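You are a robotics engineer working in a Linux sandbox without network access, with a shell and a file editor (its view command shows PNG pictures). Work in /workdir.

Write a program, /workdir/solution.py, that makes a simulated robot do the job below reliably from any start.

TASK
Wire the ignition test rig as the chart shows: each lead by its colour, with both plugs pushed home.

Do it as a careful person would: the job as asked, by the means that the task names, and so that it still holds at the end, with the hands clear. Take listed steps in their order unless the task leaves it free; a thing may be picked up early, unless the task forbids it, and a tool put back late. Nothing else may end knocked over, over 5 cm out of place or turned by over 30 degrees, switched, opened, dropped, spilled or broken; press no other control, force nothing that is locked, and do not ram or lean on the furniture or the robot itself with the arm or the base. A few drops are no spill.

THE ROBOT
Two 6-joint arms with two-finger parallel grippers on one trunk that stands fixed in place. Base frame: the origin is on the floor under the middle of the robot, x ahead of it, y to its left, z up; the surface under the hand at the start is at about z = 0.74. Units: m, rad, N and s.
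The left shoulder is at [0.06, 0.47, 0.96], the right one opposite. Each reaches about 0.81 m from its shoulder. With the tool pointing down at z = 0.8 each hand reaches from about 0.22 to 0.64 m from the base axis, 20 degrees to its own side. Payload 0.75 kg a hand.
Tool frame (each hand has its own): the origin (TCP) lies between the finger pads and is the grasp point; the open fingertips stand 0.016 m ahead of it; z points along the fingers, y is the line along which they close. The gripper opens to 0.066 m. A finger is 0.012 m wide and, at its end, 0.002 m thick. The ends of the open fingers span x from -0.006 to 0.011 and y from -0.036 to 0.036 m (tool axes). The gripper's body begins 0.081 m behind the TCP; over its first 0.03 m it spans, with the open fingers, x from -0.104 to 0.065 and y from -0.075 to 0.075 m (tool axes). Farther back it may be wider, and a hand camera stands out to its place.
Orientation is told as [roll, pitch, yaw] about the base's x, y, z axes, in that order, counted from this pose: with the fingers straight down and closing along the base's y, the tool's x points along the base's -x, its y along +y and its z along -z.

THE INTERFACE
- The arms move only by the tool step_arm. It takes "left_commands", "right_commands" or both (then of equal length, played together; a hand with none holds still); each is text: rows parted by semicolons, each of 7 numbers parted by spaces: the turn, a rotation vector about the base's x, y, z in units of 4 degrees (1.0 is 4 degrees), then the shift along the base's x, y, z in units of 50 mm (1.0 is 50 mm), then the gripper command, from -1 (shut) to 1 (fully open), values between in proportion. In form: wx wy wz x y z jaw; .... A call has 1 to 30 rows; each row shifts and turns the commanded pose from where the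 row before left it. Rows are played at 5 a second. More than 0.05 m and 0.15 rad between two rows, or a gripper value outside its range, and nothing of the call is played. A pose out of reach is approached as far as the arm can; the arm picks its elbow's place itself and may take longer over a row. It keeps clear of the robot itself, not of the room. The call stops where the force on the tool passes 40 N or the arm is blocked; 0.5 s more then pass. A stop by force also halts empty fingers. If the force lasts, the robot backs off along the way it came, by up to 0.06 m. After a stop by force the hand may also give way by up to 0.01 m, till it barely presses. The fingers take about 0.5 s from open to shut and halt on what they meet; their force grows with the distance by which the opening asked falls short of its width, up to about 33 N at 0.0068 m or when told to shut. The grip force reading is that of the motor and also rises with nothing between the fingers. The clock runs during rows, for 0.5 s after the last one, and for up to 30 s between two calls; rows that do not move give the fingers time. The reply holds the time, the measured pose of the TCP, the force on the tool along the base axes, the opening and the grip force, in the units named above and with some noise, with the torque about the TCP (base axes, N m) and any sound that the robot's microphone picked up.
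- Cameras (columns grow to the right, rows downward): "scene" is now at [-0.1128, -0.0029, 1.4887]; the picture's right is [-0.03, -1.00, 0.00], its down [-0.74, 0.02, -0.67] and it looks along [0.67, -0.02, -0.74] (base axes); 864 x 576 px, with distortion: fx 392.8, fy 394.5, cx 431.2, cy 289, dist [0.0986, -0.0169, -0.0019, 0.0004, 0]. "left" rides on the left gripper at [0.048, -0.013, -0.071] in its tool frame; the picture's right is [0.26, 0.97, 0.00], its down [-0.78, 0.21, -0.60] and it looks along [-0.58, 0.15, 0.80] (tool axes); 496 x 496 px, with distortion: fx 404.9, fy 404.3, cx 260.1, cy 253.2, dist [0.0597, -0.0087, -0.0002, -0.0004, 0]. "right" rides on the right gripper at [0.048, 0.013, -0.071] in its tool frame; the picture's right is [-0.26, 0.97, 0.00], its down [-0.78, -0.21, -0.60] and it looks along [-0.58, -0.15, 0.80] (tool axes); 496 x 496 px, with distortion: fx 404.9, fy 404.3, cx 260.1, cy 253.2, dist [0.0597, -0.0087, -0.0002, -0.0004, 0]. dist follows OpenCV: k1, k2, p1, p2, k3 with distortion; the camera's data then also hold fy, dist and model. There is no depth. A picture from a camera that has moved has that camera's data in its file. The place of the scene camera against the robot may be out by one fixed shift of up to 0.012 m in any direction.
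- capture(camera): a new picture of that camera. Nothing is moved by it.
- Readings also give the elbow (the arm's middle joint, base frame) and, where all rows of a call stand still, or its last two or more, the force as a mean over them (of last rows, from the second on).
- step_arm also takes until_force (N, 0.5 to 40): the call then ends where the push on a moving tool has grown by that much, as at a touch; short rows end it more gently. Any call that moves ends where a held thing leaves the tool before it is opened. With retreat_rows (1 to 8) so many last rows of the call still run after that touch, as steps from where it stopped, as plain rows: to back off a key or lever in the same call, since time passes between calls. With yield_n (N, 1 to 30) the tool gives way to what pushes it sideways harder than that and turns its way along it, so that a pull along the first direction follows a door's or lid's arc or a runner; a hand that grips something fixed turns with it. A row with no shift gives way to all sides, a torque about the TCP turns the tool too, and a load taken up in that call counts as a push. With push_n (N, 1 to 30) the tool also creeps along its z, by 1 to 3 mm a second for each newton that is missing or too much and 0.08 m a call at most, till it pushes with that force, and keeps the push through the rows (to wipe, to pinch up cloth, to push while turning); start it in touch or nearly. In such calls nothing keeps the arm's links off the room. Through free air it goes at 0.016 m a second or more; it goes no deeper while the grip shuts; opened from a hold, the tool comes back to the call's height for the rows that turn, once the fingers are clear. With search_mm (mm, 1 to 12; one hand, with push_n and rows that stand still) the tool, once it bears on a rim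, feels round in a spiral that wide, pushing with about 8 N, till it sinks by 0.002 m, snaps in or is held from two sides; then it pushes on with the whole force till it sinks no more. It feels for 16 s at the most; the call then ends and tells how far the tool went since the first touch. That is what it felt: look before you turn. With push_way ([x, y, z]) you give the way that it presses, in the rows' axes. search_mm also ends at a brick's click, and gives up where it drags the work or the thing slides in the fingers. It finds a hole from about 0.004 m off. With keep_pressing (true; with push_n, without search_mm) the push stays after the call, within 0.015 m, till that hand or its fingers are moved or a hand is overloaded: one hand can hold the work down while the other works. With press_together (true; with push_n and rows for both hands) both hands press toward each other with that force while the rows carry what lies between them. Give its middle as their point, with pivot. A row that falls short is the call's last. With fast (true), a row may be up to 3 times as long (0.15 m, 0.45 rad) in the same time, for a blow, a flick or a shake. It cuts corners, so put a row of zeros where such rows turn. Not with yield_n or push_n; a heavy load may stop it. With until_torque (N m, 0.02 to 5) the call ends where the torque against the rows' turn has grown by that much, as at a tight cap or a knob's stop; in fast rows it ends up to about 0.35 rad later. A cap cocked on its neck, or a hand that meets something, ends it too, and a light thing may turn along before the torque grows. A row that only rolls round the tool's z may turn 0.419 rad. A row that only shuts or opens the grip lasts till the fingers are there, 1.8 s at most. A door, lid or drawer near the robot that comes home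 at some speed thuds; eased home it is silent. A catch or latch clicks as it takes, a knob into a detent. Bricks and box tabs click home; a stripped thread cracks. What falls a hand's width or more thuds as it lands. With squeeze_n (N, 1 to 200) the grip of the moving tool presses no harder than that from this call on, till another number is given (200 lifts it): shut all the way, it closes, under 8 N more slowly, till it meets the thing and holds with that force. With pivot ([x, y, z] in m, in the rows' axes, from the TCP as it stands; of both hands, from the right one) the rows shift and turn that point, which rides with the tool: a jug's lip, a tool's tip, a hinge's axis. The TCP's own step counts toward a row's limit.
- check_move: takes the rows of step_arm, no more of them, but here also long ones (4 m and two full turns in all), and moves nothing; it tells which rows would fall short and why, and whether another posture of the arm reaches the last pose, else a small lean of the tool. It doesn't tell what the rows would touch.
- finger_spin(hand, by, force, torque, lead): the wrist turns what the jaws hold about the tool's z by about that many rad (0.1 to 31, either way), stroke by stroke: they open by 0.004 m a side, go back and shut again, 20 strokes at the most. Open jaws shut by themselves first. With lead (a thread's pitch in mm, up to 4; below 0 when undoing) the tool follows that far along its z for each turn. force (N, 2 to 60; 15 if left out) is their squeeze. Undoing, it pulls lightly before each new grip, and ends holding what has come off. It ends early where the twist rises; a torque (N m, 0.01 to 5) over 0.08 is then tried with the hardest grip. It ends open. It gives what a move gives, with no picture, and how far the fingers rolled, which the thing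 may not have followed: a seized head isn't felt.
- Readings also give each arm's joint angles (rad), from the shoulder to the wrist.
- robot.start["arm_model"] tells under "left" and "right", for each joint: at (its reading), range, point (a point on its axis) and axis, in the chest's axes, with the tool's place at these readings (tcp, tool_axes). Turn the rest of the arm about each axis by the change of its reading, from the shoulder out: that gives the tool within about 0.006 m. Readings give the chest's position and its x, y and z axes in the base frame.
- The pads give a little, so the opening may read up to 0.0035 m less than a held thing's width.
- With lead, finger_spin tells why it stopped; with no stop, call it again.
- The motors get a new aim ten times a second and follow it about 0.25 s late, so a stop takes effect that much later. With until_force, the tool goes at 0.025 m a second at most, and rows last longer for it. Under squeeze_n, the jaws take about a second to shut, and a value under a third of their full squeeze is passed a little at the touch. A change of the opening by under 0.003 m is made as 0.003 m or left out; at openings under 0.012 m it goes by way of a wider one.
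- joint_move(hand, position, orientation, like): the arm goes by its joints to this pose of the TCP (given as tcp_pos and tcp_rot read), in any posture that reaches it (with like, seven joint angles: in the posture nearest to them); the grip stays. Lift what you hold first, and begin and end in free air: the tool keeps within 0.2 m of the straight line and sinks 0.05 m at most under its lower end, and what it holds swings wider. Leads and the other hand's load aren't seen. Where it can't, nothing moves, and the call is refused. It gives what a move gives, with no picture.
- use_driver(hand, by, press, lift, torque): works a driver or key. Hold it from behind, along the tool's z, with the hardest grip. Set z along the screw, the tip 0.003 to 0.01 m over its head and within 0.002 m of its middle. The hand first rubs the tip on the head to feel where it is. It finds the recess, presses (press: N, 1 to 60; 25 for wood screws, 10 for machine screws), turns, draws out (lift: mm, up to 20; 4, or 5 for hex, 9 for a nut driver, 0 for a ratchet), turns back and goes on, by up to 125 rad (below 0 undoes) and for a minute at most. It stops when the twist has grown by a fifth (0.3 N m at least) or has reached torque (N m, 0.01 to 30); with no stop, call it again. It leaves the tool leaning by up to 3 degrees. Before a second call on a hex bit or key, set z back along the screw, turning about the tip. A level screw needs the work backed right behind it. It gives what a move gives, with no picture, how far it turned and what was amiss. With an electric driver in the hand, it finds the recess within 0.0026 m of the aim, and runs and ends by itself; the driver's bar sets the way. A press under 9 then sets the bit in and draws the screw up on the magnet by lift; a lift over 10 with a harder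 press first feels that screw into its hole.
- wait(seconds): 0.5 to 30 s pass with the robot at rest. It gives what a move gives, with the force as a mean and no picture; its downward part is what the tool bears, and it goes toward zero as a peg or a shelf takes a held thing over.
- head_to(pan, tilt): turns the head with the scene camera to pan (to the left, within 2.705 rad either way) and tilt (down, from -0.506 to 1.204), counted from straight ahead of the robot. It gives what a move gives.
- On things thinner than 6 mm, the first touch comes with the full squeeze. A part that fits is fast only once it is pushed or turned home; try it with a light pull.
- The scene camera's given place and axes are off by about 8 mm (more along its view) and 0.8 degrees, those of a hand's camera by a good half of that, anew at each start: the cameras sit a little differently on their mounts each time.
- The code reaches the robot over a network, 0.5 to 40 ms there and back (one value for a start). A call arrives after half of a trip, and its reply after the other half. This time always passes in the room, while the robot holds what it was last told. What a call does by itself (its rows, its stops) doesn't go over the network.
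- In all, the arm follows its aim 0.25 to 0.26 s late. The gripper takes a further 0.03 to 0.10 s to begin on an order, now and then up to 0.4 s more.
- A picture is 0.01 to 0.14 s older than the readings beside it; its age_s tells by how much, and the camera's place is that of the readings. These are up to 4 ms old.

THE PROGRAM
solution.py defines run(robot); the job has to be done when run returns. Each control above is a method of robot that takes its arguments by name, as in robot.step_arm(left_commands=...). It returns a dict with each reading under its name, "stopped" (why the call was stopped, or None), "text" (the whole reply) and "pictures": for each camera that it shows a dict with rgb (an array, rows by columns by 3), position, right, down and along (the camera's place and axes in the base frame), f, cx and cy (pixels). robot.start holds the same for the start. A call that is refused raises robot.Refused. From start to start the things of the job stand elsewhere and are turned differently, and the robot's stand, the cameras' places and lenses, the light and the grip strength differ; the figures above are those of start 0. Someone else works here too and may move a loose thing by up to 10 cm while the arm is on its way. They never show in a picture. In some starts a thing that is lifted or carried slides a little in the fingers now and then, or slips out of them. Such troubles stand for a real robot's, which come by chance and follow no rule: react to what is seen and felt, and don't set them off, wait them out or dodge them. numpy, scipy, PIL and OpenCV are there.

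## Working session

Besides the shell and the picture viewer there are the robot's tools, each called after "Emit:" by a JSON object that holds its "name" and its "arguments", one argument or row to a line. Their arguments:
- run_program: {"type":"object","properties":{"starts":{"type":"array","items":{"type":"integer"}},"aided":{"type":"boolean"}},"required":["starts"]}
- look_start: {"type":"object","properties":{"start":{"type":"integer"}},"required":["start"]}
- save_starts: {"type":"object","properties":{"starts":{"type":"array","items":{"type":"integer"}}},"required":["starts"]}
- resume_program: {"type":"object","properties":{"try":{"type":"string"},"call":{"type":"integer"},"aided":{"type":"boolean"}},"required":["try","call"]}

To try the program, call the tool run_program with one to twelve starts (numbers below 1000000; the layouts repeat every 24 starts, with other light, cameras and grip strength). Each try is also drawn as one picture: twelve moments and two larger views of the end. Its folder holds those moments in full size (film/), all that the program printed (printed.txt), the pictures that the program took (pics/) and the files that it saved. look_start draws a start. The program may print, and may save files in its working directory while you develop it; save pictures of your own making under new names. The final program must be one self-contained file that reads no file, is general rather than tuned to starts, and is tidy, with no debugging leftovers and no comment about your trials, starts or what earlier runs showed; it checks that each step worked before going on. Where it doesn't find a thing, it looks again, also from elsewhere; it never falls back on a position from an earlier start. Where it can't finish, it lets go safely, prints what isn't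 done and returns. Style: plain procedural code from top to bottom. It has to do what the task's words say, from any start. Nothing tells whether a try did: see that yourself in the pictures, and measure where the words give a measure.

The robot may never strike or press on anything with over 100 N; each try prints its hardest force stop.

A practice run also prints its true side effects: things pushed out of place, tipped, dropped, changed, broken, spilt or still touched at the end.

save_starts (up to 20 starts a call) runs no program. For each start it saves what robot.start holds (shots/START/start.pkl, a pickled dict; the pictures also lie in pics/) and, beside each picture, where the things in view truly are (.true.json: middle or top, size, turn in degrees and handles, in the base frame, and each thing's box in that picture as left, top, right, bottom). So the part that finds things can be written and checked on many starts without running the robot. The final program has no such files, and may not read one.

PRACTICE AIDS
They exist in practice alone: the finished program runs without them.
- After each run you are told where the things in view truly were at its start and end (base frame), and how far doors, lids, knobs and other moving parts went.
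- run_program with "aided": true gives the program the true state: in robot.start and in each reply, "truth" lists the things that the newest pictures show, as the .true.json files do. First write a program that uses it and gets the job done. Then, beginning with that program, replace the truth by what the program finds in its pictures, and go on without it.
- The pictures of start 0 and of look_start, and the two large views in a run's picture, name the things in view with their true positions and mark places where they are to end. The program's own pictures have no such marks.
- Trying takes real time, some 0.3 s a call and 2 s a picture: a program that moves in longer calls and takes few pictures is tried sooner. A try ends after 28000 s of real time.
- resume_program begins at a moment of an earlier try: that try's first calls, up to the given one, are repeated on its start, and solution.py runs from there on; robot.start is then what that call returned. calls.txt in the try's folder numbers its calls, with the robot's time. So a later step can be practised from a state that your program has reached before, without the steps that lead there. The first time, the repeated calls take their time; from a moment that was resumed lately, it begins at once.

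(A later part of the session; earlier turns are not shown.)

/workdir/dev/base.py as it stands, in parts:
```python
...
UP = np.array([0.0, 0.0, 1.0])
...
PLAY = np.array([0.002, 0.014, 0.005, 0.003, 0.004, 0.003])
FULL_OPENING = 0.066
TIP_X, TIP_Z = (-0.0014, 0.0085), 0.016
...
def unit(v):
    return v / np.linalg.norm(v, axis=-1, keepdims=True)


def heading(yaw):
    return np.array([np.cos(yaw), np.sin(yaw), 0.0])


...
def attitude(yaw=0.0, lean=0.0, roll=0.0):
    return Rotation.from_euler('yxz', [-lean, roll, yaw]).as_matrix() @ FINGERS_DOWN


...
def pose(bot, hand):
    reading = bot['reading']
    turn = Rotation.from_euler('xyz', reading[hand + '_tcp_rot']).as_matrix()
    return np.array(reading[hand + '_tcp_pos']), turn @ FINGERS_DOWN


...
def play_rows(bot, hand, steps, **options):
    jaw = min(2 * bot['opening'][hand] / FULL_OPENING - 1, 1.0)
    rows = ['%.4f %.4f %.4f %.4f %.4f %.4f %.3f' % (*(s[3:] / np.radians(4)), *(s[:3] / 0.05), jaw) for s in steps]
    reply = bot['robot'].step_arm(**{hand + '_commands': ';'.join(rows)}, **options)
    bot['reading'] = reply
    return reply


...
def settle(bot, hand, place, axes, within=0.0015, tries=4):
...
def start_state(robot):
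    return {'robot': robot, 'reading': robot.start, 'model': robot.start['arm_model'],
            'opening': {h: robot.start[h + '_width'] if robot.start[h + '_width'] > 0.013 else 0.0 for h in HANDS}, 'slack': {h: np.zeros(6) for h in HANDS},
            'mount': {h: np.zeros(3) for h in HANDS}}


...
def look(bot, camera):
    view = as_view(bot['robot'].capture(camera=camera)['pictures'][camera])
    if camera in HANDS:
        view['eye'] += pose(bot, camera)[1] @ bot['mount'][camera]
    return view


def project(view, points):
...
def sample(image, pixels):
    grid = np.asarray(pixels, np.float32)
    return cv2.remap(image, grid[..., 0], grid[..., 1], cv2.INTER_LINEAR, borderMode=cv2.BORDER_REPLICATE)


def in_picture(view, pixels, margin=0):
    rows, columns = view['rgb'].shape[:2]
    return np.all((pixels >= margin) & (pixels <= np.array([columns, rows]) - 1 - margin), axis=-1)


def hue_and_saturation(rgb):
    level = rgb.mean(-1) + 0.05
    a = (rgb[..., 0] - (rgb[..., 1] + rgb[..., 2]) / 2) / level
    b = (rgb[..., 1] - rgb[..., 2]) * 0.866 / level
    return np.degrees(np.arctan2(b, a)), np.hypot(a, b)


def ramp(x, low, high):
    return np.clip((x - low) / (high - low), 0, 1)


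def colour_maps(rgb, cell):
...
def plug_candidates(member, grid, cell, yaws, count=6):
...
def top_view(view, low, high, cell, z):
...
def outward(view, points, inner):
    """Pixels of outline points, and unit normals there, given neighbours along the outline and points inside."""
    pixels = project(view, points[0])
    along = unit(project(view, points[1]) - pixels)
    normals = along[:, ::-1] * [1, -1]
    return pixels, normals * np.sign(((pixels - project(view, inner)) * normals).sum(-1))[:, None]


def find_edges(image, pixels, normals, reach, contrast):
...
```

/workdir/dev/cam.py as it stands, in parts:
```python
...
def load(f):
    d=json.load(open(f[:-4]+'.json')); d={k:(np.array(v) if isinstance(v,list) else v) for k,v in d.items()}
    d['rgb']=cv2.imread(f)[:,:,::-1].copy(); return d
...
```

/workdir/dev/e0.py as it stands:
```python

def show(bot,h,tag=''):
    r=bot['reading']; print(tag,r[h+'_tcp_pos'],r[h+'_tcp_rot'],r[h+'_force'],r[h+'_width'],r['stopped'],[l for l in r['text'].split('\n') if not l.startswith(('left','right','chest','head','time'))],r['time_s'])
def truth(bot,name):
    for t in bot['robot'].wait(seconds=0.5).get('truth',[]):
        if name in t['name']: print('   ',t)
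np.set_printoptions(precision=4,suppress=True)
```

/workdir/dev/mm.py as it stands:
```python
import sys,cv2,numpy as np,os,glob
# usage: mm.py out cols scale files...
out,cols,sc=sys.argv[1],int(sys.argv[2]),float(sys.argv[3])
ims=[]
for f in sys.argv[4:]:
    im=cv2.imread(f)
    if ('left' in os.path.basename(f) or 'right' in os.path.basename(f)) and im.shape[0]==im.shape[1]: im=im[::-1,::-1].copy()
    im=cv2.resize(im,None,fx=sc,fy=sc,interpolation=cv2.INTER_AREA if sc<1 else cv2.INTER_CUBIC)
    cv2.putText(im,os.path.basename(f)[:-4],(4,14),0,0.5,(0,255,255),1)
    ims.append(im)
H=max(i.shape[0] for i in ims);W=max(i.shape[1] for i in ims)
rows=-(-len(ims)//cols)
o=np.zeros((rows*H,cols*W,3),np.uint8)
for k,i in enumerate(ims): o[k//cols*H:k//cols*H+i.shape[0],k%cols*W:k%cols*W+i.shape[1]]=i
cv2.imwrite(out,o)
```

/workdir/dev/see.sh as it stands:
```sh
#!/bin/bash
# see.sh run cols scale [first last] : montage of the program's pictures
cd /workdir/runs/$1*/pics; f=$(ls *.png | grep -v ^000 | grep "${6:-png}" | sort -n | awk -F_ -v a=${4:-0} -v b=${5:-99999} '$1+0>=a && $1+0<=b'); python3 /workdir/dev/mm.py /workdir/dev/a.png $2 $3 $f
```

View /workdir/dev/a.png

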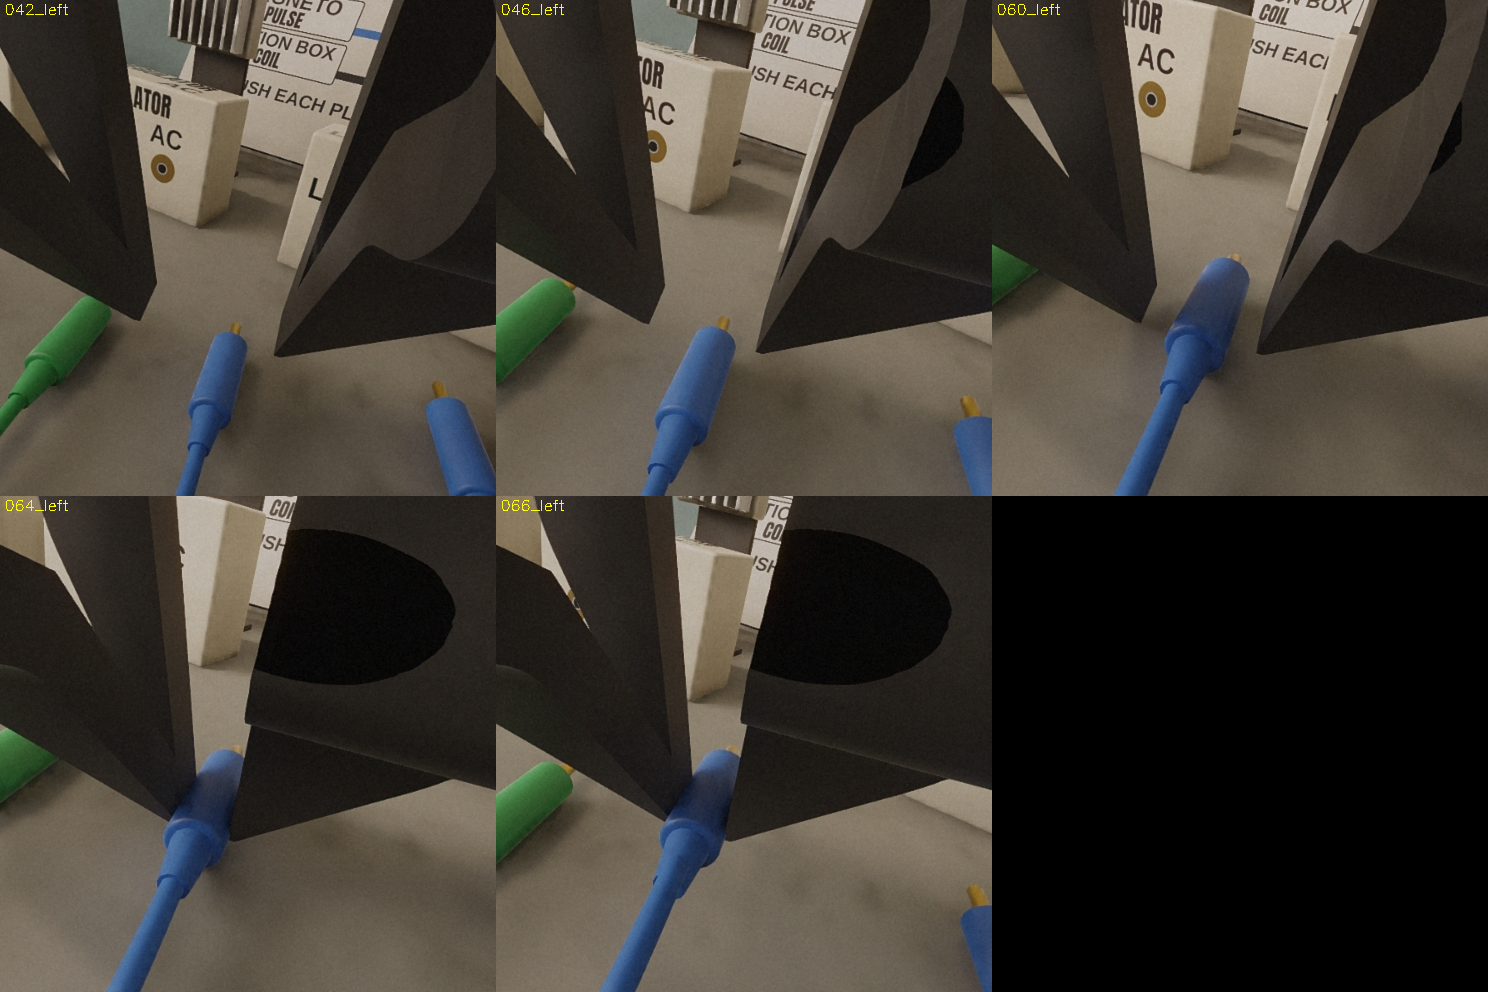

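```bash
cd /workdir/dev; cat >> base.py <<'E'


def plug_axis(state):
    return np.array([np.cos(state[3]) * np.cos(state[4]), np.sin(state[3]) * np.cos(state[4]), np.sin(state[4])])


def plug_outline(view, state, shape=None):
    """Outline of a plug (middle, yaw, pitch): points with their neighbours, inner points, and which lie on the pin."""
    tip, front, rear, tail, r_pin, r_taper, r_tail = PLUG if shape is None else shape
    axis = plug_axis(state)
    to_eye = view['eye'] - state[:3]
    facing = to_eye - axis * (to_eye @ axis)
    graze = np.arccos(BARREL / np.linalg.norm(facing))
    across = np.cross(axis, unit(facing))

    def surface(s, radius, angle):
        return state[:3] + s * axis + radius * (np.cos(angle) * unit(facing) + np.sin(angle) * across)

    rows = []
    for side in (graze, -graze):
        for s0, s1, r0, r1, count, pin in ((rear + 0.002, front - 0.002, BARREL, BARREL, 12, 0),
                                           (tail + 0.001, rear - 0.003, r_tail, r_taper, 6, 0),
                                           (tip - 0.007, tip - 0.002, r_pin, r_pin, 4, 1)):
            for k in np.linspace(0, 1, count):
                s, r = s0 + k * (s1 - s0), r0 + k * (r1 - r0)
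                rows.append((surface(s, r, side), surface(s + 0.01 * (s1 - s0), r + 0.01 * (r1 - r0), side), surface(s, 0, 0), pin))
    behind = to_eye @ axis < 0
    for angle in np.linspace(-1.0, 1.0, 9):
        angle = angle if behind else angle + np.pi
        rows.append((surface(front, BARREL - 0.0003, angle), surface(front, BARREL - 0.0003, angle + 0.02), surface(front - 0.004, 0, 0), 0))
    for angle in (-2.1, -1.9, 1.9, 2.1):
        angle = angle if behind else np.sign(angle) * np.pi - angle
        rows.append((surface(rear, BARREL - 0.0003, angle), surface(rear, BARREL - 0.0003, angle + 0.02), surface(rear + 0.004, 0, 0), 0))
    end = state[:3] + (tip - r_pin) * axis
    sight = unit(view['eye'] - end)
    onward = unit(axis - sight * (axis @ sight))
    for angle in (-0.6, -0.3, 0.0, 0.3, 0.6):
        rows.append((*(end + r_pin * (np.cos(a) * onward + np.sin(a) * across) for a in (angle, angle + 0.02)), end, 1))
    points, ahead, inner, pin = (np.array(column) for column in zip(*rows))
    return np.array([points, ahead]), inner, pin.astype(bool)


def ring_outline(centre, axes, radius, count=40):
    angles = np.linspace(0, 2 * np.pi, count, endpoint=False)
    points = [centre + radius * (np.outer(np.cos(a), axes[1]) + np.outer(np.sin(a), axes[2])) for a in (angles, angles + 0.02)]
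    return np.array(points), np.tile(centre, (count, 1))


def rig_axes(yaw):
    return np.array([heading(yaw), heading(yaw + np.pi / 2), UP])


def brass_map(rgb):
    hue, saturation = hue_and_saturation(rgb)
    return ramp(saturation, 0.2, 0.45) * ramp(np.abs(hue - 40), 24, 14)


def face_view(view, centre, axes, wide, high, cell):
    a, b = np.meshgrid(np.arange(-wide, wide, cell), np.arange(-high, high, cell))
    grid = centre + a[..., None] * axes[1] + b[..., None] * axes[2]
    pixels = project(view, grid)
    rgb = sample(view['rgb'], pixels)
    level = rgb.min(-1)
    white = np.median(rgb[level >= np.percentile(level, 85)], axis=0)
    return grid, rgb / white * in_picture(view, pixels)[..., None], white


def annulus(inner, outer, cell):
    half = int(0.012 / cell)
    r = np.hypot(*np.mgrid[-half:half + 1, -half:half + 1]) * cell
    inside = ramp(np.minimum(r - inner, outer - r), -cell / 2, cell / 2)
    return (inside / inside.sum()).astype(np.float32)


def fit_ring(view, centre, axes, white, depth_spread=0.02):
    sight = unit(centre - view['eye'])
    start = centre

    def brass_to_white(inside, outside):
        return np.minimum(outside.min(-1) - inside.min(-1), 1) * ramp(hue_and_saturation(inside)[1], 0.15, 0.35)

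    image = (view['rgb'] / white).astype(np.float32)
    for reach in (6, 3, 2):
        points, inner = ring_outline(centre, axes, RING)
        pixels, normals = outward(view, points, inner)
        offset, strength = find_edges(image, pixels, normals, reach, brass_to_white)
        edges = pixels + normals * offset[:, None]
        weight = ramp(strength, 0.1, 0.2) * in_picture(view, edges, 3)
        rim = points[0] - centre
        fit = least_squares(lambda c: np.r_[((project(view, c + rim) - edges) * normals).sum(1) * weight, 0.4 * (c - start) @ sight / depth_spread],
                            centre, loss='cauchy', f_scale=0.5, x_scale=0.001)
        centre = fit.x
    return centre, np.mean((np.abs(fit.fun[:-1]) < 0.8) & (weight > 0.5))


def find_ring(view, expected, axes, reach=0.02):
    cell = 0.0005
    grid, rgb, white = face_view(view, expected, axes, reach + 0.012, reach + 0.012, cell)
    brass = brass_map(rgb).astype(np.float32)
    bright = ramp(rgb.min(-1), 0.4, 0.7).astype(np.float32)
    outer = annulus(RING + 0.0007, RING + 0.003, cell)
    score = cv2.filter2D(brass, -1, annulus(0.0035, RING - 0.0004, cell) - outer) * cv2.filter2D(bright, -1, outer) ** 0.5
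    score[~(np.linalg.norm(grid - expected, axis=-1) < reach)] = 0
    best = np.unravel_index(np.nanargmax(score), score.shape)
    return (*fit_ring(view, grid[best], axes, white), score[best])
E
sed -i 's/^FULL_OPENING = 0.066/FULL_OPENING = 0.066\nRING, BARREL = 0.007, 0.006\nPLUG = np.array([0.025, 0.014, -0.013, -0.024, 0.002, 0.004, 0.003])/' base.py
cat > util.py <<'E'
import json,cv2,glob,numpy as np
np.set_printoptions(precision=4,suppress=True,linewidth=200)
def loadv(f,mod=None):
    f=glob.glob(f)[0]
    d=json.load(open(f[:-4]+'.json')); d['rgb']=cv2.imread(f)[:,:,::-1]
    return {'rgb': np.asarray(d['rgb'], np.float32), 'eye': np.array(d['position'], float),
            'axes': np.array([d['right'], d['down'], d['along']], float),
            'lens': np.array([[d['f'], 0, d['cx']], [0, d['fy'], d['cy']], [0, 0, 1.0]]),'dist': np.array(d['dist'], float)}
def crop(v,pts,size=150,z=3,cols=None,centre=None,gain=1.3):
    c=np.clip(np.mean(pts,0) if centre is None else centre,size/2,np.array(v['rgb'].shape[1::-1])-size/2-1).astype(int)-size//2
    im=np.clip(v['rgb'][c[1]:c[1]+size,c[0]:c[0]+size,::-1]*gain,0,255).astype(np.uint8)
    im=cv2.resize(im,None,fx=z,fy=z,interpolation=cv2.INTER_CUBIC)
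    for k,p in enumerate(pts):
        q=(p-c+0.5)*z-0.5; cv2.circle(im,(int(round(q[0])),int(round(q[1]))),1,(255,0,255) if cols is None or cols[k] else (255,255,255),-1)
    return np.ascontiguousarray(im[::-1,::-1]) if v['rgb'].shape[0]==v['rgb'].shape[1] else im
def sheet(ims,cols,out='/workdir/dev/a.png'):
    ims=list(ims)+[np.zeros_like(ims[0])]*(-len(ims)%cols)
    cv2.imwrite(out,np.vstack([np.hstack(ims[i:i+cols]) for i in range(0,len(ims),cols)]))
E
cat > t8.py <<'E'
from base import *
from util import *
R='../runs/'
items=[('004*/pics/011_left.png','blue'),('004*/pics/051_right.png','blue'),('004*/pics/047_right.png','red'),('008*/pics/042_left.png','blue'),('008*/pics/046_left.png','blue'),('007*/pics/032_left.png','blue')]
V=[];X=[]
for f,c in items:
    v=loadv(R+f); e=v['eye']
    grid,rgb,seen=top_view(v,e[:2]+[0.0,-0.08],e[:2]+[0.14,0.08],0.001,0.746)
    p=plug_candidates(colour_maps(rgb,0.001)[c]*seen,grid,0.001,np.radians(np.arange(-10,40,3)),1)[0]
    V.append(v);X.append(np.r_[p['place'],p['yaw'],0])
x=np.r_[PLUG,np.ravel(X)];x0=x.copy()
for reach in (10,6,4,3,2,2):
    obs=[]
    for k,v in enumerate(V):
        P,I,pin=plug_outline(v,x[7+5*k:12+5*k],x[:7]);p,n=outward(v,P,I)
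        off,st=find_edges(v['rgb'],p,n,reach,any_step); obs.append((p+n*off[:,None],n,ramp(st,0.04,0.1)*in_picture(v,p,4)))
    def res(x):
        r=[((project(v,plug_outline(v,x[7+5*k:12+5*k],x[:7])[0][0])-o[0])*o[1]).sum(1)*o[2] for k,(v,o) in enumerate(zip(V,obs))]
        return np.r_[np.concatenate(r),x[11::5]/0.1,(x[0]-0.025)/0.0001,(x[3]-x0[3])/0.0005]
    o=least_squares(res,x,loss='cauchy',f_scale=0.5,x_scale=np.r_[[0.001]*7,[0.001,0.001,0.001,0.03,0.03]*len(V)],max_nfev=12);x=o.x
    print(x[:7],np.median(np.abs(o.fun)))
print(x[7:].reshape(-1,5),x0[7:].reshape(-1,5))
sheet([crop(v,project(v,plug_outline(v,x[7+5*k:12+5*k],x[:7])[0][0]),180,3) for k,v in enumerate(V)],3)
for f,ex in (('004*/pics/011_left.png',[[0.4934,-0.003,0.77],[0.4907,0.043,0.768]]),('004*/pics/014_left.png',[[0.4934,-0.003,0.77],[0.4907,0.043,0.768]]),('004*/pics/049_right.png',[[0.52,y,0.762] for y in(-0.112,-0.16,-0.208)])):
    v=loadv(R+f)
    r=[find_ring(v,np.array(e),rig_axes(0)) for e in ex]
    print(r,np.linalg.norm(np.diff([a[0] for a in r],axis=0),axis=1))
E
python3 t8.py
```

```text
[ 0.0249  0.0137 -0.0145 -0.024   0.0016  0.004   0.0032] 0.34817462496564816
[ 0.025   0.0131 -0.0147 -0.024   0.0017  0.0039  0.0031] 0.1959675577353432
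[ 0.025   0.0133 -0.0141 -0.024   0.0017  0.0038  0.003 ] 0.11861829828979452
[ 0.025   0.0136 -0.0135 -0.024   0.0017  0.0038  0.0029] 0.11004731251068874
[ 0.025   0.0138 -0.0132 -0.024   0.0017  0.0038  0.0029] 0.10634586471651582
[ 0.025   0.0138 -0.0132 -0.024   0.0017  0.0038  0.0028] 0.10939668137385328
[[ 0.4234  0.0272  0.7553  0.3393 -0.0615]
 [ 0.4498  0.0232  0.7473  0.1551  0.0405]
 [ 0.4326 -0.2728  0.7448  0.2021  0.0192]
 [ 0.4133  0.1057  0.746   0.4043 -0.0625]
 [ 0.4158  0.1033  0.7467  0.4002 -0.0529]
 [ 0.4096  0.1053  0.7445  0.3953 -0.0668]] [[ 0.4268  0.0306  0.746   0.3491  0.    ]
 [ 0.4528  0.0236  0.746   0.1396  0.    ]
 [ 0.4352 -0.2724  0.746   0.192   0.    ]
 [ 0.4165  0.1071  0.746   0.4014  0.    ]
 [ 0.4202  0.1055  0.746   0.4014  0.    ]
 [ 0.4117  0.1064  0.746   0.4014  0.    ]]
[(array([ 0.4846, -0.0071,  0.7826]), np.float64(0.8), np.float32(0.87084174)), (array([0.4809, 0.0356, 0.7822]), np.float64(0.775), np.float32(0.82335246))] [0.0429]
[(array([0.4952, 0.0012, 0.7689]), np.float64(1.0), np.float32(0.9887133)), (array([0.4894, 0.0439, 0.7681]), np.float64(0.7), np.float32(0.98559314))] [0.0431]
[(array([ 0.515 , -0.1201,  0.7713]), np.float64(0.9), np.float32(0.9759954)), (array([ 0.5077, -0.1652,  0.7735]), np.float64(1.0), np.float32(0.9008309)), (array([ 0.5015, -0.2093,  0.7747]), np.float64(0.95), np.float32(0.72108203))] [0.0457 0.0445]/workdir/dev/base.py:394: RuntimeWarning: invalid value encountered in sqrt
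  score = cv2.filter2D(brass, -1, annulus(0.0035, RING - 0.0004, cell) - outer) * cv2.filter2D(bright, -1, outer) ** 0.5
```

View /workdir/dev/a.png

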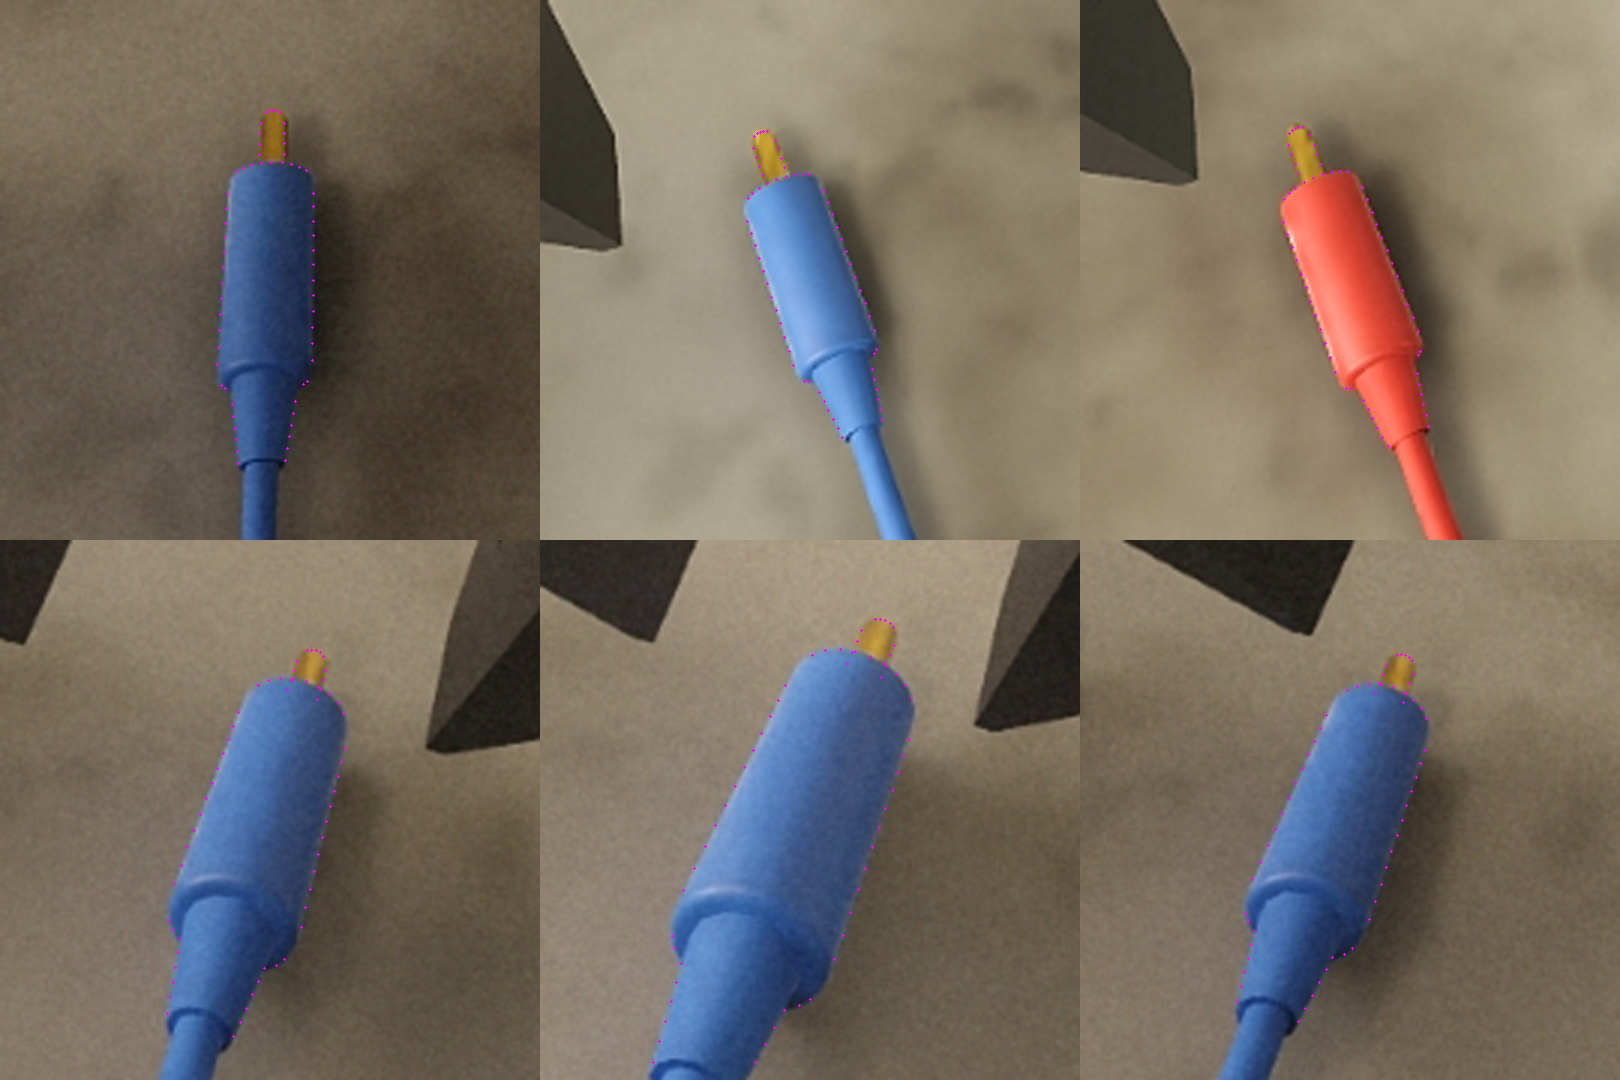

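```bash
cd /workdir; python3 - <<'E'
s=open('dev/base.py').read()
s=s.replace("RING, BARREL = 0.007, 0.006","RING, BARREL = 0.0076, 0.006").replace("[0.025, 0.014, -0.013, -0.024, 0.002, 0.004, 0.003]","[0.025, 0.0138, -0.0132, -0.024, 0.0017, 0.0038, 0.0028]")
s=s.replace("cv2.filter2D(bright, -1, outer) ** 0.5","np.abs(cv2.filter2D(bright, -1, outer)) ** 0.5")
s+='''

def fit_plug(view, start, prior, reaches=(9, 5, 3, 2), hidden=None):
    state = np.array(start, float)
    for reach in reaches:
        points, inner, pin = plug_outline(view, state)
        pixels, normals = outward(view, points, inner)
        offset, strength = find_edges(view['rgb'], pixels, normals, reach, any_step)
        edges = pixels + normals * offset[:, None]
        shown = in_picture(view, pixels, 4) & (True if hidden is None else ~hidden(points[0]))
        weight = ramp(strength, 0.03, 0.1) * shown
        fit = least_squares(lambda s: np.r_[((project(view, plug_outline(view, s)[0][0]) - edges) * normals).sum(1) * weight, 0.3 * prior(s)],
                            state, loss='cauchy', f_scale=max(0.4, reach / 6), x_scale=[0.001] * 3 + [0.03] * 2, max_nfev=10)
        state = fit.x
    return state, np.sum((np.abs(fit.fun[:len(weight)]) < 0.8) & (weight > 0.3)) / max(shown.sum(), 1)
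'''
open('dev/base.py','w').write(s)
E
cat >> dev/e0.py <<'E'
def held(bot,h,v,lean=0.4,guess=None):
    p,A=pose(bot,h)
    G=attitude(0,lean,0)
    tv=dict(v,eye=G@((v['eye']-p)@A),axes=v['axes']@A@G.T)
    s0=np.r_[G@[0.0035,0,0.011],0,-0.05] if guess is None else guess
    side=np.sign(tv['eye'][1]); w=bot['reading'][h+'_width']/2
    def hidden(P):
        k=(side*(w+0.0012)-tv['eye'][1])/(P[:,1]-tv['eye'][1]); X=(tv['eye']+k[:,None]*(P-tv['eye']))@G
        return (k<1)&(X[:,2]<TIP_Z+0.001)&(X[:,0]<TIP_X[1]+0.2*(TIP_Z-X[:,2])+0.001)&(X[:,0]>TIP_X[0]-0.36*(TIP_Z-X[:,2])-0.001)
    s,q=fit_plug(tv,s0,lambda s:(s-s0)/[0.006,0.001,0.003,0.03,0.1],hidden=hidden)
    ax=plug_axis(s)
    return s,q,(s[:3]+0.025*ax)@G,ax@G
E
cat > dev/e3.py <<'E'
def run(robot):
    bot=start_state(robot); 
    r=robot.wait(seconds=0.5); bot['reading']=r
    bot['mount']['left']=np.array([-6.4,-2.5,4.4])/1000
    h='left'
    A=attitude(0.12,0.4,-0.1); ax=rig_axes(0.12)
    s,q,tip,axis=held(bot,h,look(bot,h)); print(s,q,tip,axis)
    S=np.array([0.515,0.10,0.764])
    for back in (0.03,0.015,0.008,0.004):
        settle(bot,h,S-back*ax[0]-A@tip,A,0.001); show(bot,h)
        v=look(bot,h)
        s,q,tip,axis=held(bot,h,v,guess=s); print(s,q,tip,axis)
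        c,rq,sc=find_ring(v,S,ax); print('ring',c,rq,sc)
        if rq>0.4: S=c
        p,B=pose(bot,h); print('offset',ax@(S-p-B@tip))
E
cat dev/base.py dev/e0.py dev/e3.py > solution.py
```

```text
(no output)
```

Emit:
{"name": "resume_program", "arguments": {
  "try": "runs/008_start0",
  "call": 59,
  "aided": true
}}

```text
start 0: the program ran to its end; ended at 56 s after 16 calls; force stops 0; side effects: rig blue lead a is still touched; picture: runs/009_start0/film.png
truly, at the start (base frame, m): green test lead middle [0.317, 0.142, 0.743]; green bullet plug middle [0.39, 0.201, 0.746], turned -74.0 degrees; green bullet plug middle [0.409, 0.133, 0.746], turned -74.0 degrees; yellow test lead middle [0.284, 0.265, 0.743]; yellow bullet plug middle [0.36, 0.32, 0.746], turned -76.0 degrees; yellow bullet plug middle [0.376, 0.252, 0.746], turned -76.0 degrees; red test lead middle [0.319, -0.268, 0.743]; red bullet plug middle [0.4, -0.205, 0.746], turned -72.0 degrees; red bullet plug middle [0.422, -0.272, 0.746], turned -72.0 degrees; blue test lead middle [0.35, 0.032, 0.743]; blue bullet plug middle [0.424, 0.089, 0.746], turned -74.0 degrees; blue bullet plug middle [0.443, 0.021, 0.746], turned -74.0 degrees; black test lead middle [0.299, -0.087, 0.743]; black bullet plug middle [0.382, -0.046, 0.746], turned -86.0 degrees; black bullet plug middle [0.387, -0.116, 0.746], turned -86.0 degrees
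truly, at the end (base frame, m): green test lead middle [0.317, 0.142, 0.743]; green bullet plug middle [0.39, 0.201, 0.746], turned -74.0 degrees; green bullet plug middle [0.409, 0.133, 0.746], turned -74.0 degrees; yellow test lead middle [0.284, 0.265, 0.743]; yellow bullet plug middle [0.36, 0.32, 0.746], turned -76.0 degrees; yellow bullet plug middle [0.376, 0.252, 0.746], turned -76.0 degrees; red test lead middle [0.319, -0.268, 0.743]; red bullet plug middle [0.4, -0.205, 0.746], turned -72.0 degrees; red bullet plug middle [0.422, -0.272, 0.746], turned -72.0 degrees; blue test lead middle [0.384, 0.059, 0.75]; blue bullet plug middle [0.485, 0.082, 0.765], turned -90.0 degrees; blue bullet plug middle [0.453, 0.014, 0.746], turned -91.0 degrees; black test lead middle [0.299, -0.087, 0.743]; black bullet plug middle [0.382, -0.046, 0.746], turned -86.0 degrees; black bullet plug middle [0.387, -0.116, 0.746], turned -86.0 degrees; wiring chart middle [0.776, 0.085, 0.873], turned -88.0 degrees
[ 0.0023 -0.0004 -0.0111 -0.0374  0.0646] 0.8285714285714286 [-0.0214 -0.0014  0.0194] [-0.9436 -0.0373  0.3289]
 [0.4578, 0.0954, 0.7731] [-0.104, -0.394, 0.16] [0.9, -0.3, 0.3] 0.0103 None [] 49.6
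[ 0.0027  0.     -0.0117 -0.0308  0.0468] 0.8181818181818182 [-0.0214 -0.0007  0.0205] [-0.9378 -0.0307  0.3457]
ring [0.5137 0.1109 0.7595] 0.0 0.18109205
offset [ 0.0297 -0.0005  0.0015]
 [0.4715, 0.0995, 0.774] [-0.1, -0.396, 0.162] [4.6, -5.5, -6.1] 0.0103 None [] 53.1
[ 0.0019 -0.0003 -0.011  -0.0196 -0.0138] 0.8235294117647058 [-0.0204 -0.0008  0.0209] [-0.9154 -0.0196  0.402 ]
ring [0.5139 0.1089 0.7565] 0.0 0.101027295
offset [ 0.0163 -0.0029  0.0012]
 [0.4796, 0.0975, 0.7753] [-0.11, -0.402, 0.167] [-6.1, 7.5, 2.7] 0.0103 None [] 54.1
[ 0.0016 -0.0004 -0.0111 -0.0188 -0.023 ] 0.7575757575757576 [-0.0199 -0.0008  0.0211] [-0.9117 -0.0188  0.4104]
ring [0.5092 0.097  0.7639] 0.25 0.19210716
offset [0.0088 0.0001 0.0001]
 [0.4847, 0.098, 0.776] [-0.11, -0.396, 0.162] [-7.0, 7.4, 2.0] 0.0103 None [] 56.0
[ 0.0016 -0.0002 -0.0112 -0.0169 -0.0325] 0.8181818181818182 [-0.0198 -0.0006  0.0214] [-0.9078 -0.0169  0.4191]
ring [0.4994 0.1034 0.7768] 0.1 0.1678599
offset [ 0.0038  0.0002 -0.0001]
```

```bash
cd /workdir; tail -2 runs/009*/calls.txt; dev/see.sh 009 3 1 67 999 left
```

```text
74 56.0 s step_arm
75 56.0 s capture
```

View /workdir/dev/a.png

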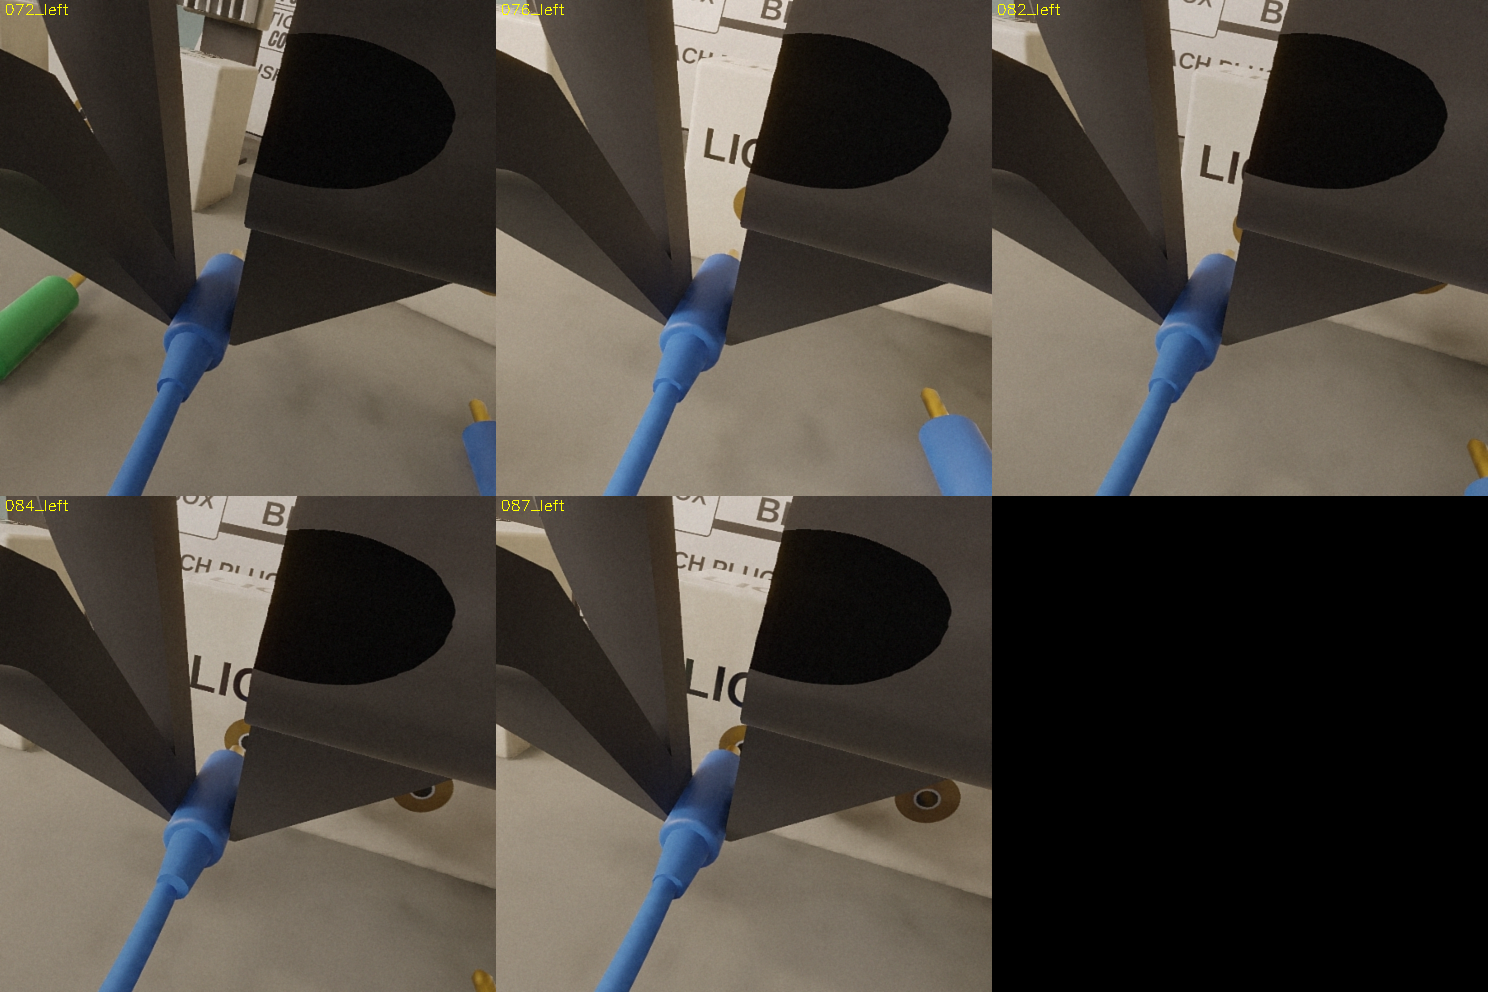

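```bash
cd /workdir; cat > dev/e4.py <<'E'
def run(robot):
    bot=start_state(robot); 
    r=robot.wait(seconds=0.5); bot['reading']=r
    h='left'; ax=rig_axes(0.12)
    for i in range(14):
        play_rows(bot,h,[np.r_[0.00125*ax[0],0,0,0]]*2); show(bot,h,'push')
        if i in (3,7,13): look(bot,h); truth(bot,'blue bullet')
    print(bot['reading'].keys())
E
cat dev/base.py dev/e0.py dev/e4.py > solution.py
```

```text
(no output)
```

Emit:
{"name": "resume_program", "arguments": {
  "try": "runs/009_start0",
  "call": 75,
  "aided": true
}}

```text
start 0: the program ran to its end; ended at 73 s after 21 calls; force stops 0; side effects: rig blue lead a is still touched; picture: runs/010_start0/film.png
truly, at the start (base frame, m): green test lead middle [0.317, 0.142, 0.743]; green bullet plug middle [0.39, 0.201, 0.746], turned -74.0 degrees; green bullet plug middle [0.409, 0.133, 0.746], turned -74.0 degrees; yellow test lead middle [0.284, 0.265, 0.743]; yellow bullet plug middle [0.36, 0.32, 0.746], turned -76.0 degrees; yellow bullet plug middle [0.376, 0.252, 0.746], turned -76.0 degrees; red test lead middle [0.319, -0.268, 0.743]; red bullet plug middle [0.4, -0.205, 0.746], turned -72.0 degrees; red bullet plug middle [0.422, -0.272, 0.746], turned -72.0 degrees; blue test lead middle [0.35, 0.032, 0.743]; blue bullet plug middle [0.424, 0.089, 0.746], turned -74.0 degrees; blue bullet plug middle [0.443, 0.021, 0.746], turned -74.0 degrees; black test lead middle [0.299, -0.087, 0.743]; black bullet plug middle [0.382, -0.046, 0.746], turned -86.0 degrees; black bullet plug middle [0.387, -0.116, 0.746], turned -86.0 degrees
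truly, at the end (base frame, m): green test lead middle [0.317, 0.142, 0.743]; green bullet plug middle [0.39, 0.201, 0.746], turned -74.0 degrees; green bullet plug middle [0.409, 0.133, 0.746], turned -74.0 degrees; yellow test lead middle [0.284, 0.265, 0.743]; yellow bullet plug middle [0.36, 0.32, 0.746], turned -76.0 degrees; yellow bullet plug middle [0.376, 0.252, 0.746], turned -76.0 degrees; red test lead middle [0.319, -0.268, 0.743]; red bullet plug middle [0.4, -0.205, 0.746], turned -72.0 degrees; red bullet plug middle [0.422, -0.272, 0.746], turned -72.0 degrees; blue test lead middle [0.385, 0.055, 0.747]; blue bullet plug middle [0.485, 0.066, 0.755], turned -91.0 degrees; blue bullet plug middle [0.453, 0.015, 0.746], turned -91.0 degrees; black test lead middle [0.299, -0.087, 0.743]; black bullet plug middle [0.382, -0.046, 0.746], turned -86.0 degrees; black bullet plug middle [0.387, -0.116, 0.746], turned -86.0 degrees; wiring chart middle [0.776, 0.085, 0.873], turned -88.0 degrees
0.155] [-12.2, 10.1, 3.8] 0.0103 None [] 58.8
push [0.4845, 0.0951, 0.7737] [-0.102, -0.393, 0.152] [-14.4, 10.9, 3.6] 0.0103 None [] 59.8
push [0.4847, 0.0934, 0.773] [-0.099, -0.388, 0.149] [-15.4, 11.5, 4.1] 0.0103 None [] 60.7
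    {'name': 'blue bullet plug', 'centre': [0.485, 0.078, 0.762], 'size': [0.012, 0.012, 0.05], 'yaw': -91.0, 'tilt': 90, 'foot_top_z': [0.755, 0.769]}
    {'name': 'blue bullet plug', 'centre': [0.453, 0.014, 0.746], 'size': [0.012, 0.012, 0.05], 'yaw': -91.0, 'tilt': 90, 'foot_top_z': [0.739, 0.753]}
push [0.4847, 0.0917, 0.772] [-0.098, -0.386, 0.145] [-15.8, 11.4, 4.0] 0.0103 None [] 62.6
push [0.4846, 0.0905, 0.7712] [-0.096, -0.384, 0.141] [-16.8, 11.4, 4.2] 0.0103 None [] 63.5
push [0.4847, 0.0894, 0.7707] [-0.094, -0.379, 0.14] [-18.6, 12.8, 5.3] 0.0103 None [] 64.4
push [0.4849, 0.0876, 0.7696] [-0.095, -0.376, 0.136] [-21.4, 13.9, 4.6] 0.0103 None [] 65.3
    {'name': 'blue bullet plug', 'centre': [0.485, 0.072, 0.759], 'size': [0.012, 0.012, 0.05], 'yaw': -91.0, 'tilt': 90, 'foot_top_z': [0.752, 0.766]}
    {'name': 'blue bullet plug', 'centre': [0.453, 0.014, 0.746], 'size': [0.012, 0.012, 0.05], 'yaw': -91.0, 'tilt': 90, 'foot_top_z': [0.739, 0.753]}
push [0.4848, 0.0863, 0.7694] [-0.091, -0.373, 0.134] [-22.5, 14.2, 5.0] 0.0103 None [] 67.3
push [0.4851, 0.0851, 0.7683] [-0.091, -0.372, 0.131] [-23.5, 14.2, 4.6] 0.0103 None [] 68.2
push [0.4849, 0.0828, 0.7673] [-0.089, -0.369, 0.127] [-25.7, 14.9, 5.3] 0.0103 None [] 69.1
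push [0.485, 0.0824, 0.7671] [-0.087, -0.367, 0.122] [-27.2, 16.1, 4.5] 0.0103 None [] 70.0
push [0.4851, 0.0812, 0.7666] [-0.089, -0.363, 0.122] [-29.0, 15.1, 5.7] 0.0103 None [] 70.9
push [0.4861, 0.0805, 0.7657] [-0.087, -0.363, 0.118] [-27.4, 16.0, 4.6] 0.0099 None [] 71.8
    {'name': 'blue bullet plug', 'centre': [0.485, 0.066, 0.755], 'size': [0.012, 0.012, 0.05], 'yaw': -91.0, 'tilt': 90, 'foot_top_z': [0.747, 0.762]}
    {'name': 'blue bullet plug', 'centre': [0.453, 0.015, 0.746], 'size': [0.012, 0.012, 0.05], 'yaw': -91.0, 'tilt': 90, 'foot_top_z': [0.739, 0.753]}
dict_keys(['stopped', 'text', 'time_s', 'left_tcp_pos', 'left_tcp_rot', 'left_force', 'left_torque', 'left_width', 'left_grasp_force', 'left_joint angles', 'left_elbow', 'right_tcp_pos', 'right_tcp_rot', 'right_force', 'right_torque', 'right_width', 'right_grasp_force', 'right_joint angles', 'right_elbow', "left joints allow a turn about the tool's z of", 'chest position', 'chest axes', 'head pan, tilt', 'truth', 'pictures'])
```

```bash
cd /workdir/dev; ls ../runs/010*/pics | tail -8; cat > t9.py <<'E'
from base import *
from util import *
fs=sorted(glob.glob('../runs/009*/pics/08[47]_left.png'))+sorted(glob.glob('../runs/010*/pics/*_left.png'))[-3:]
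ims=[crop(loadv(f),np.zeros((0,2)),110,5,centre=np.array([262,240]),gain=1.1) for f in fs]
ims.append(crop(loadv(fs[1]),np.zeros((0,2)),110,5,centre=np.array([60,195]),gain=1.6))
sheet(ims,3)
E
python3 t9.py; head -5 ../runs/010*/printed.txt
```

```text
089_left.json
089_left.png
096_left.json
096_left.png
102_left.json
102_left.png
112_left.json
112_left.png
push [0.4844, 0.0972, 0.7752] [-0.103, -0.396, 0.157] [-10.8, 10.5, 4.2] 0.0103 None [] 57.9
push [0.4845, 0.0962, 0.7747] [-0.103, -0.395, 0.155] [-12.2, 10.1, 3.8] 0.0103 None [] 58.8
push [0.4845, 0.0951, 0.7737] [-0.102, -0.393, 0.152] [-14.4, 10.9, 3.6] 0.0103 None [] 59.8
push [0.4847, 0.0934, 0.773] [-0.099, -0.388, 0.149] [-15.4, 11.5, 4.1] 0.0103 None [] 60.7
    {'name': 'blue bullet plug', 'centre': [0.485, 0.078, 0.762], 'size': [0.012, 0.012, 0.05], 'yaw': -91.0, 'tilt': 90, 'foot_top_z': [0.755, 0.769]}
```

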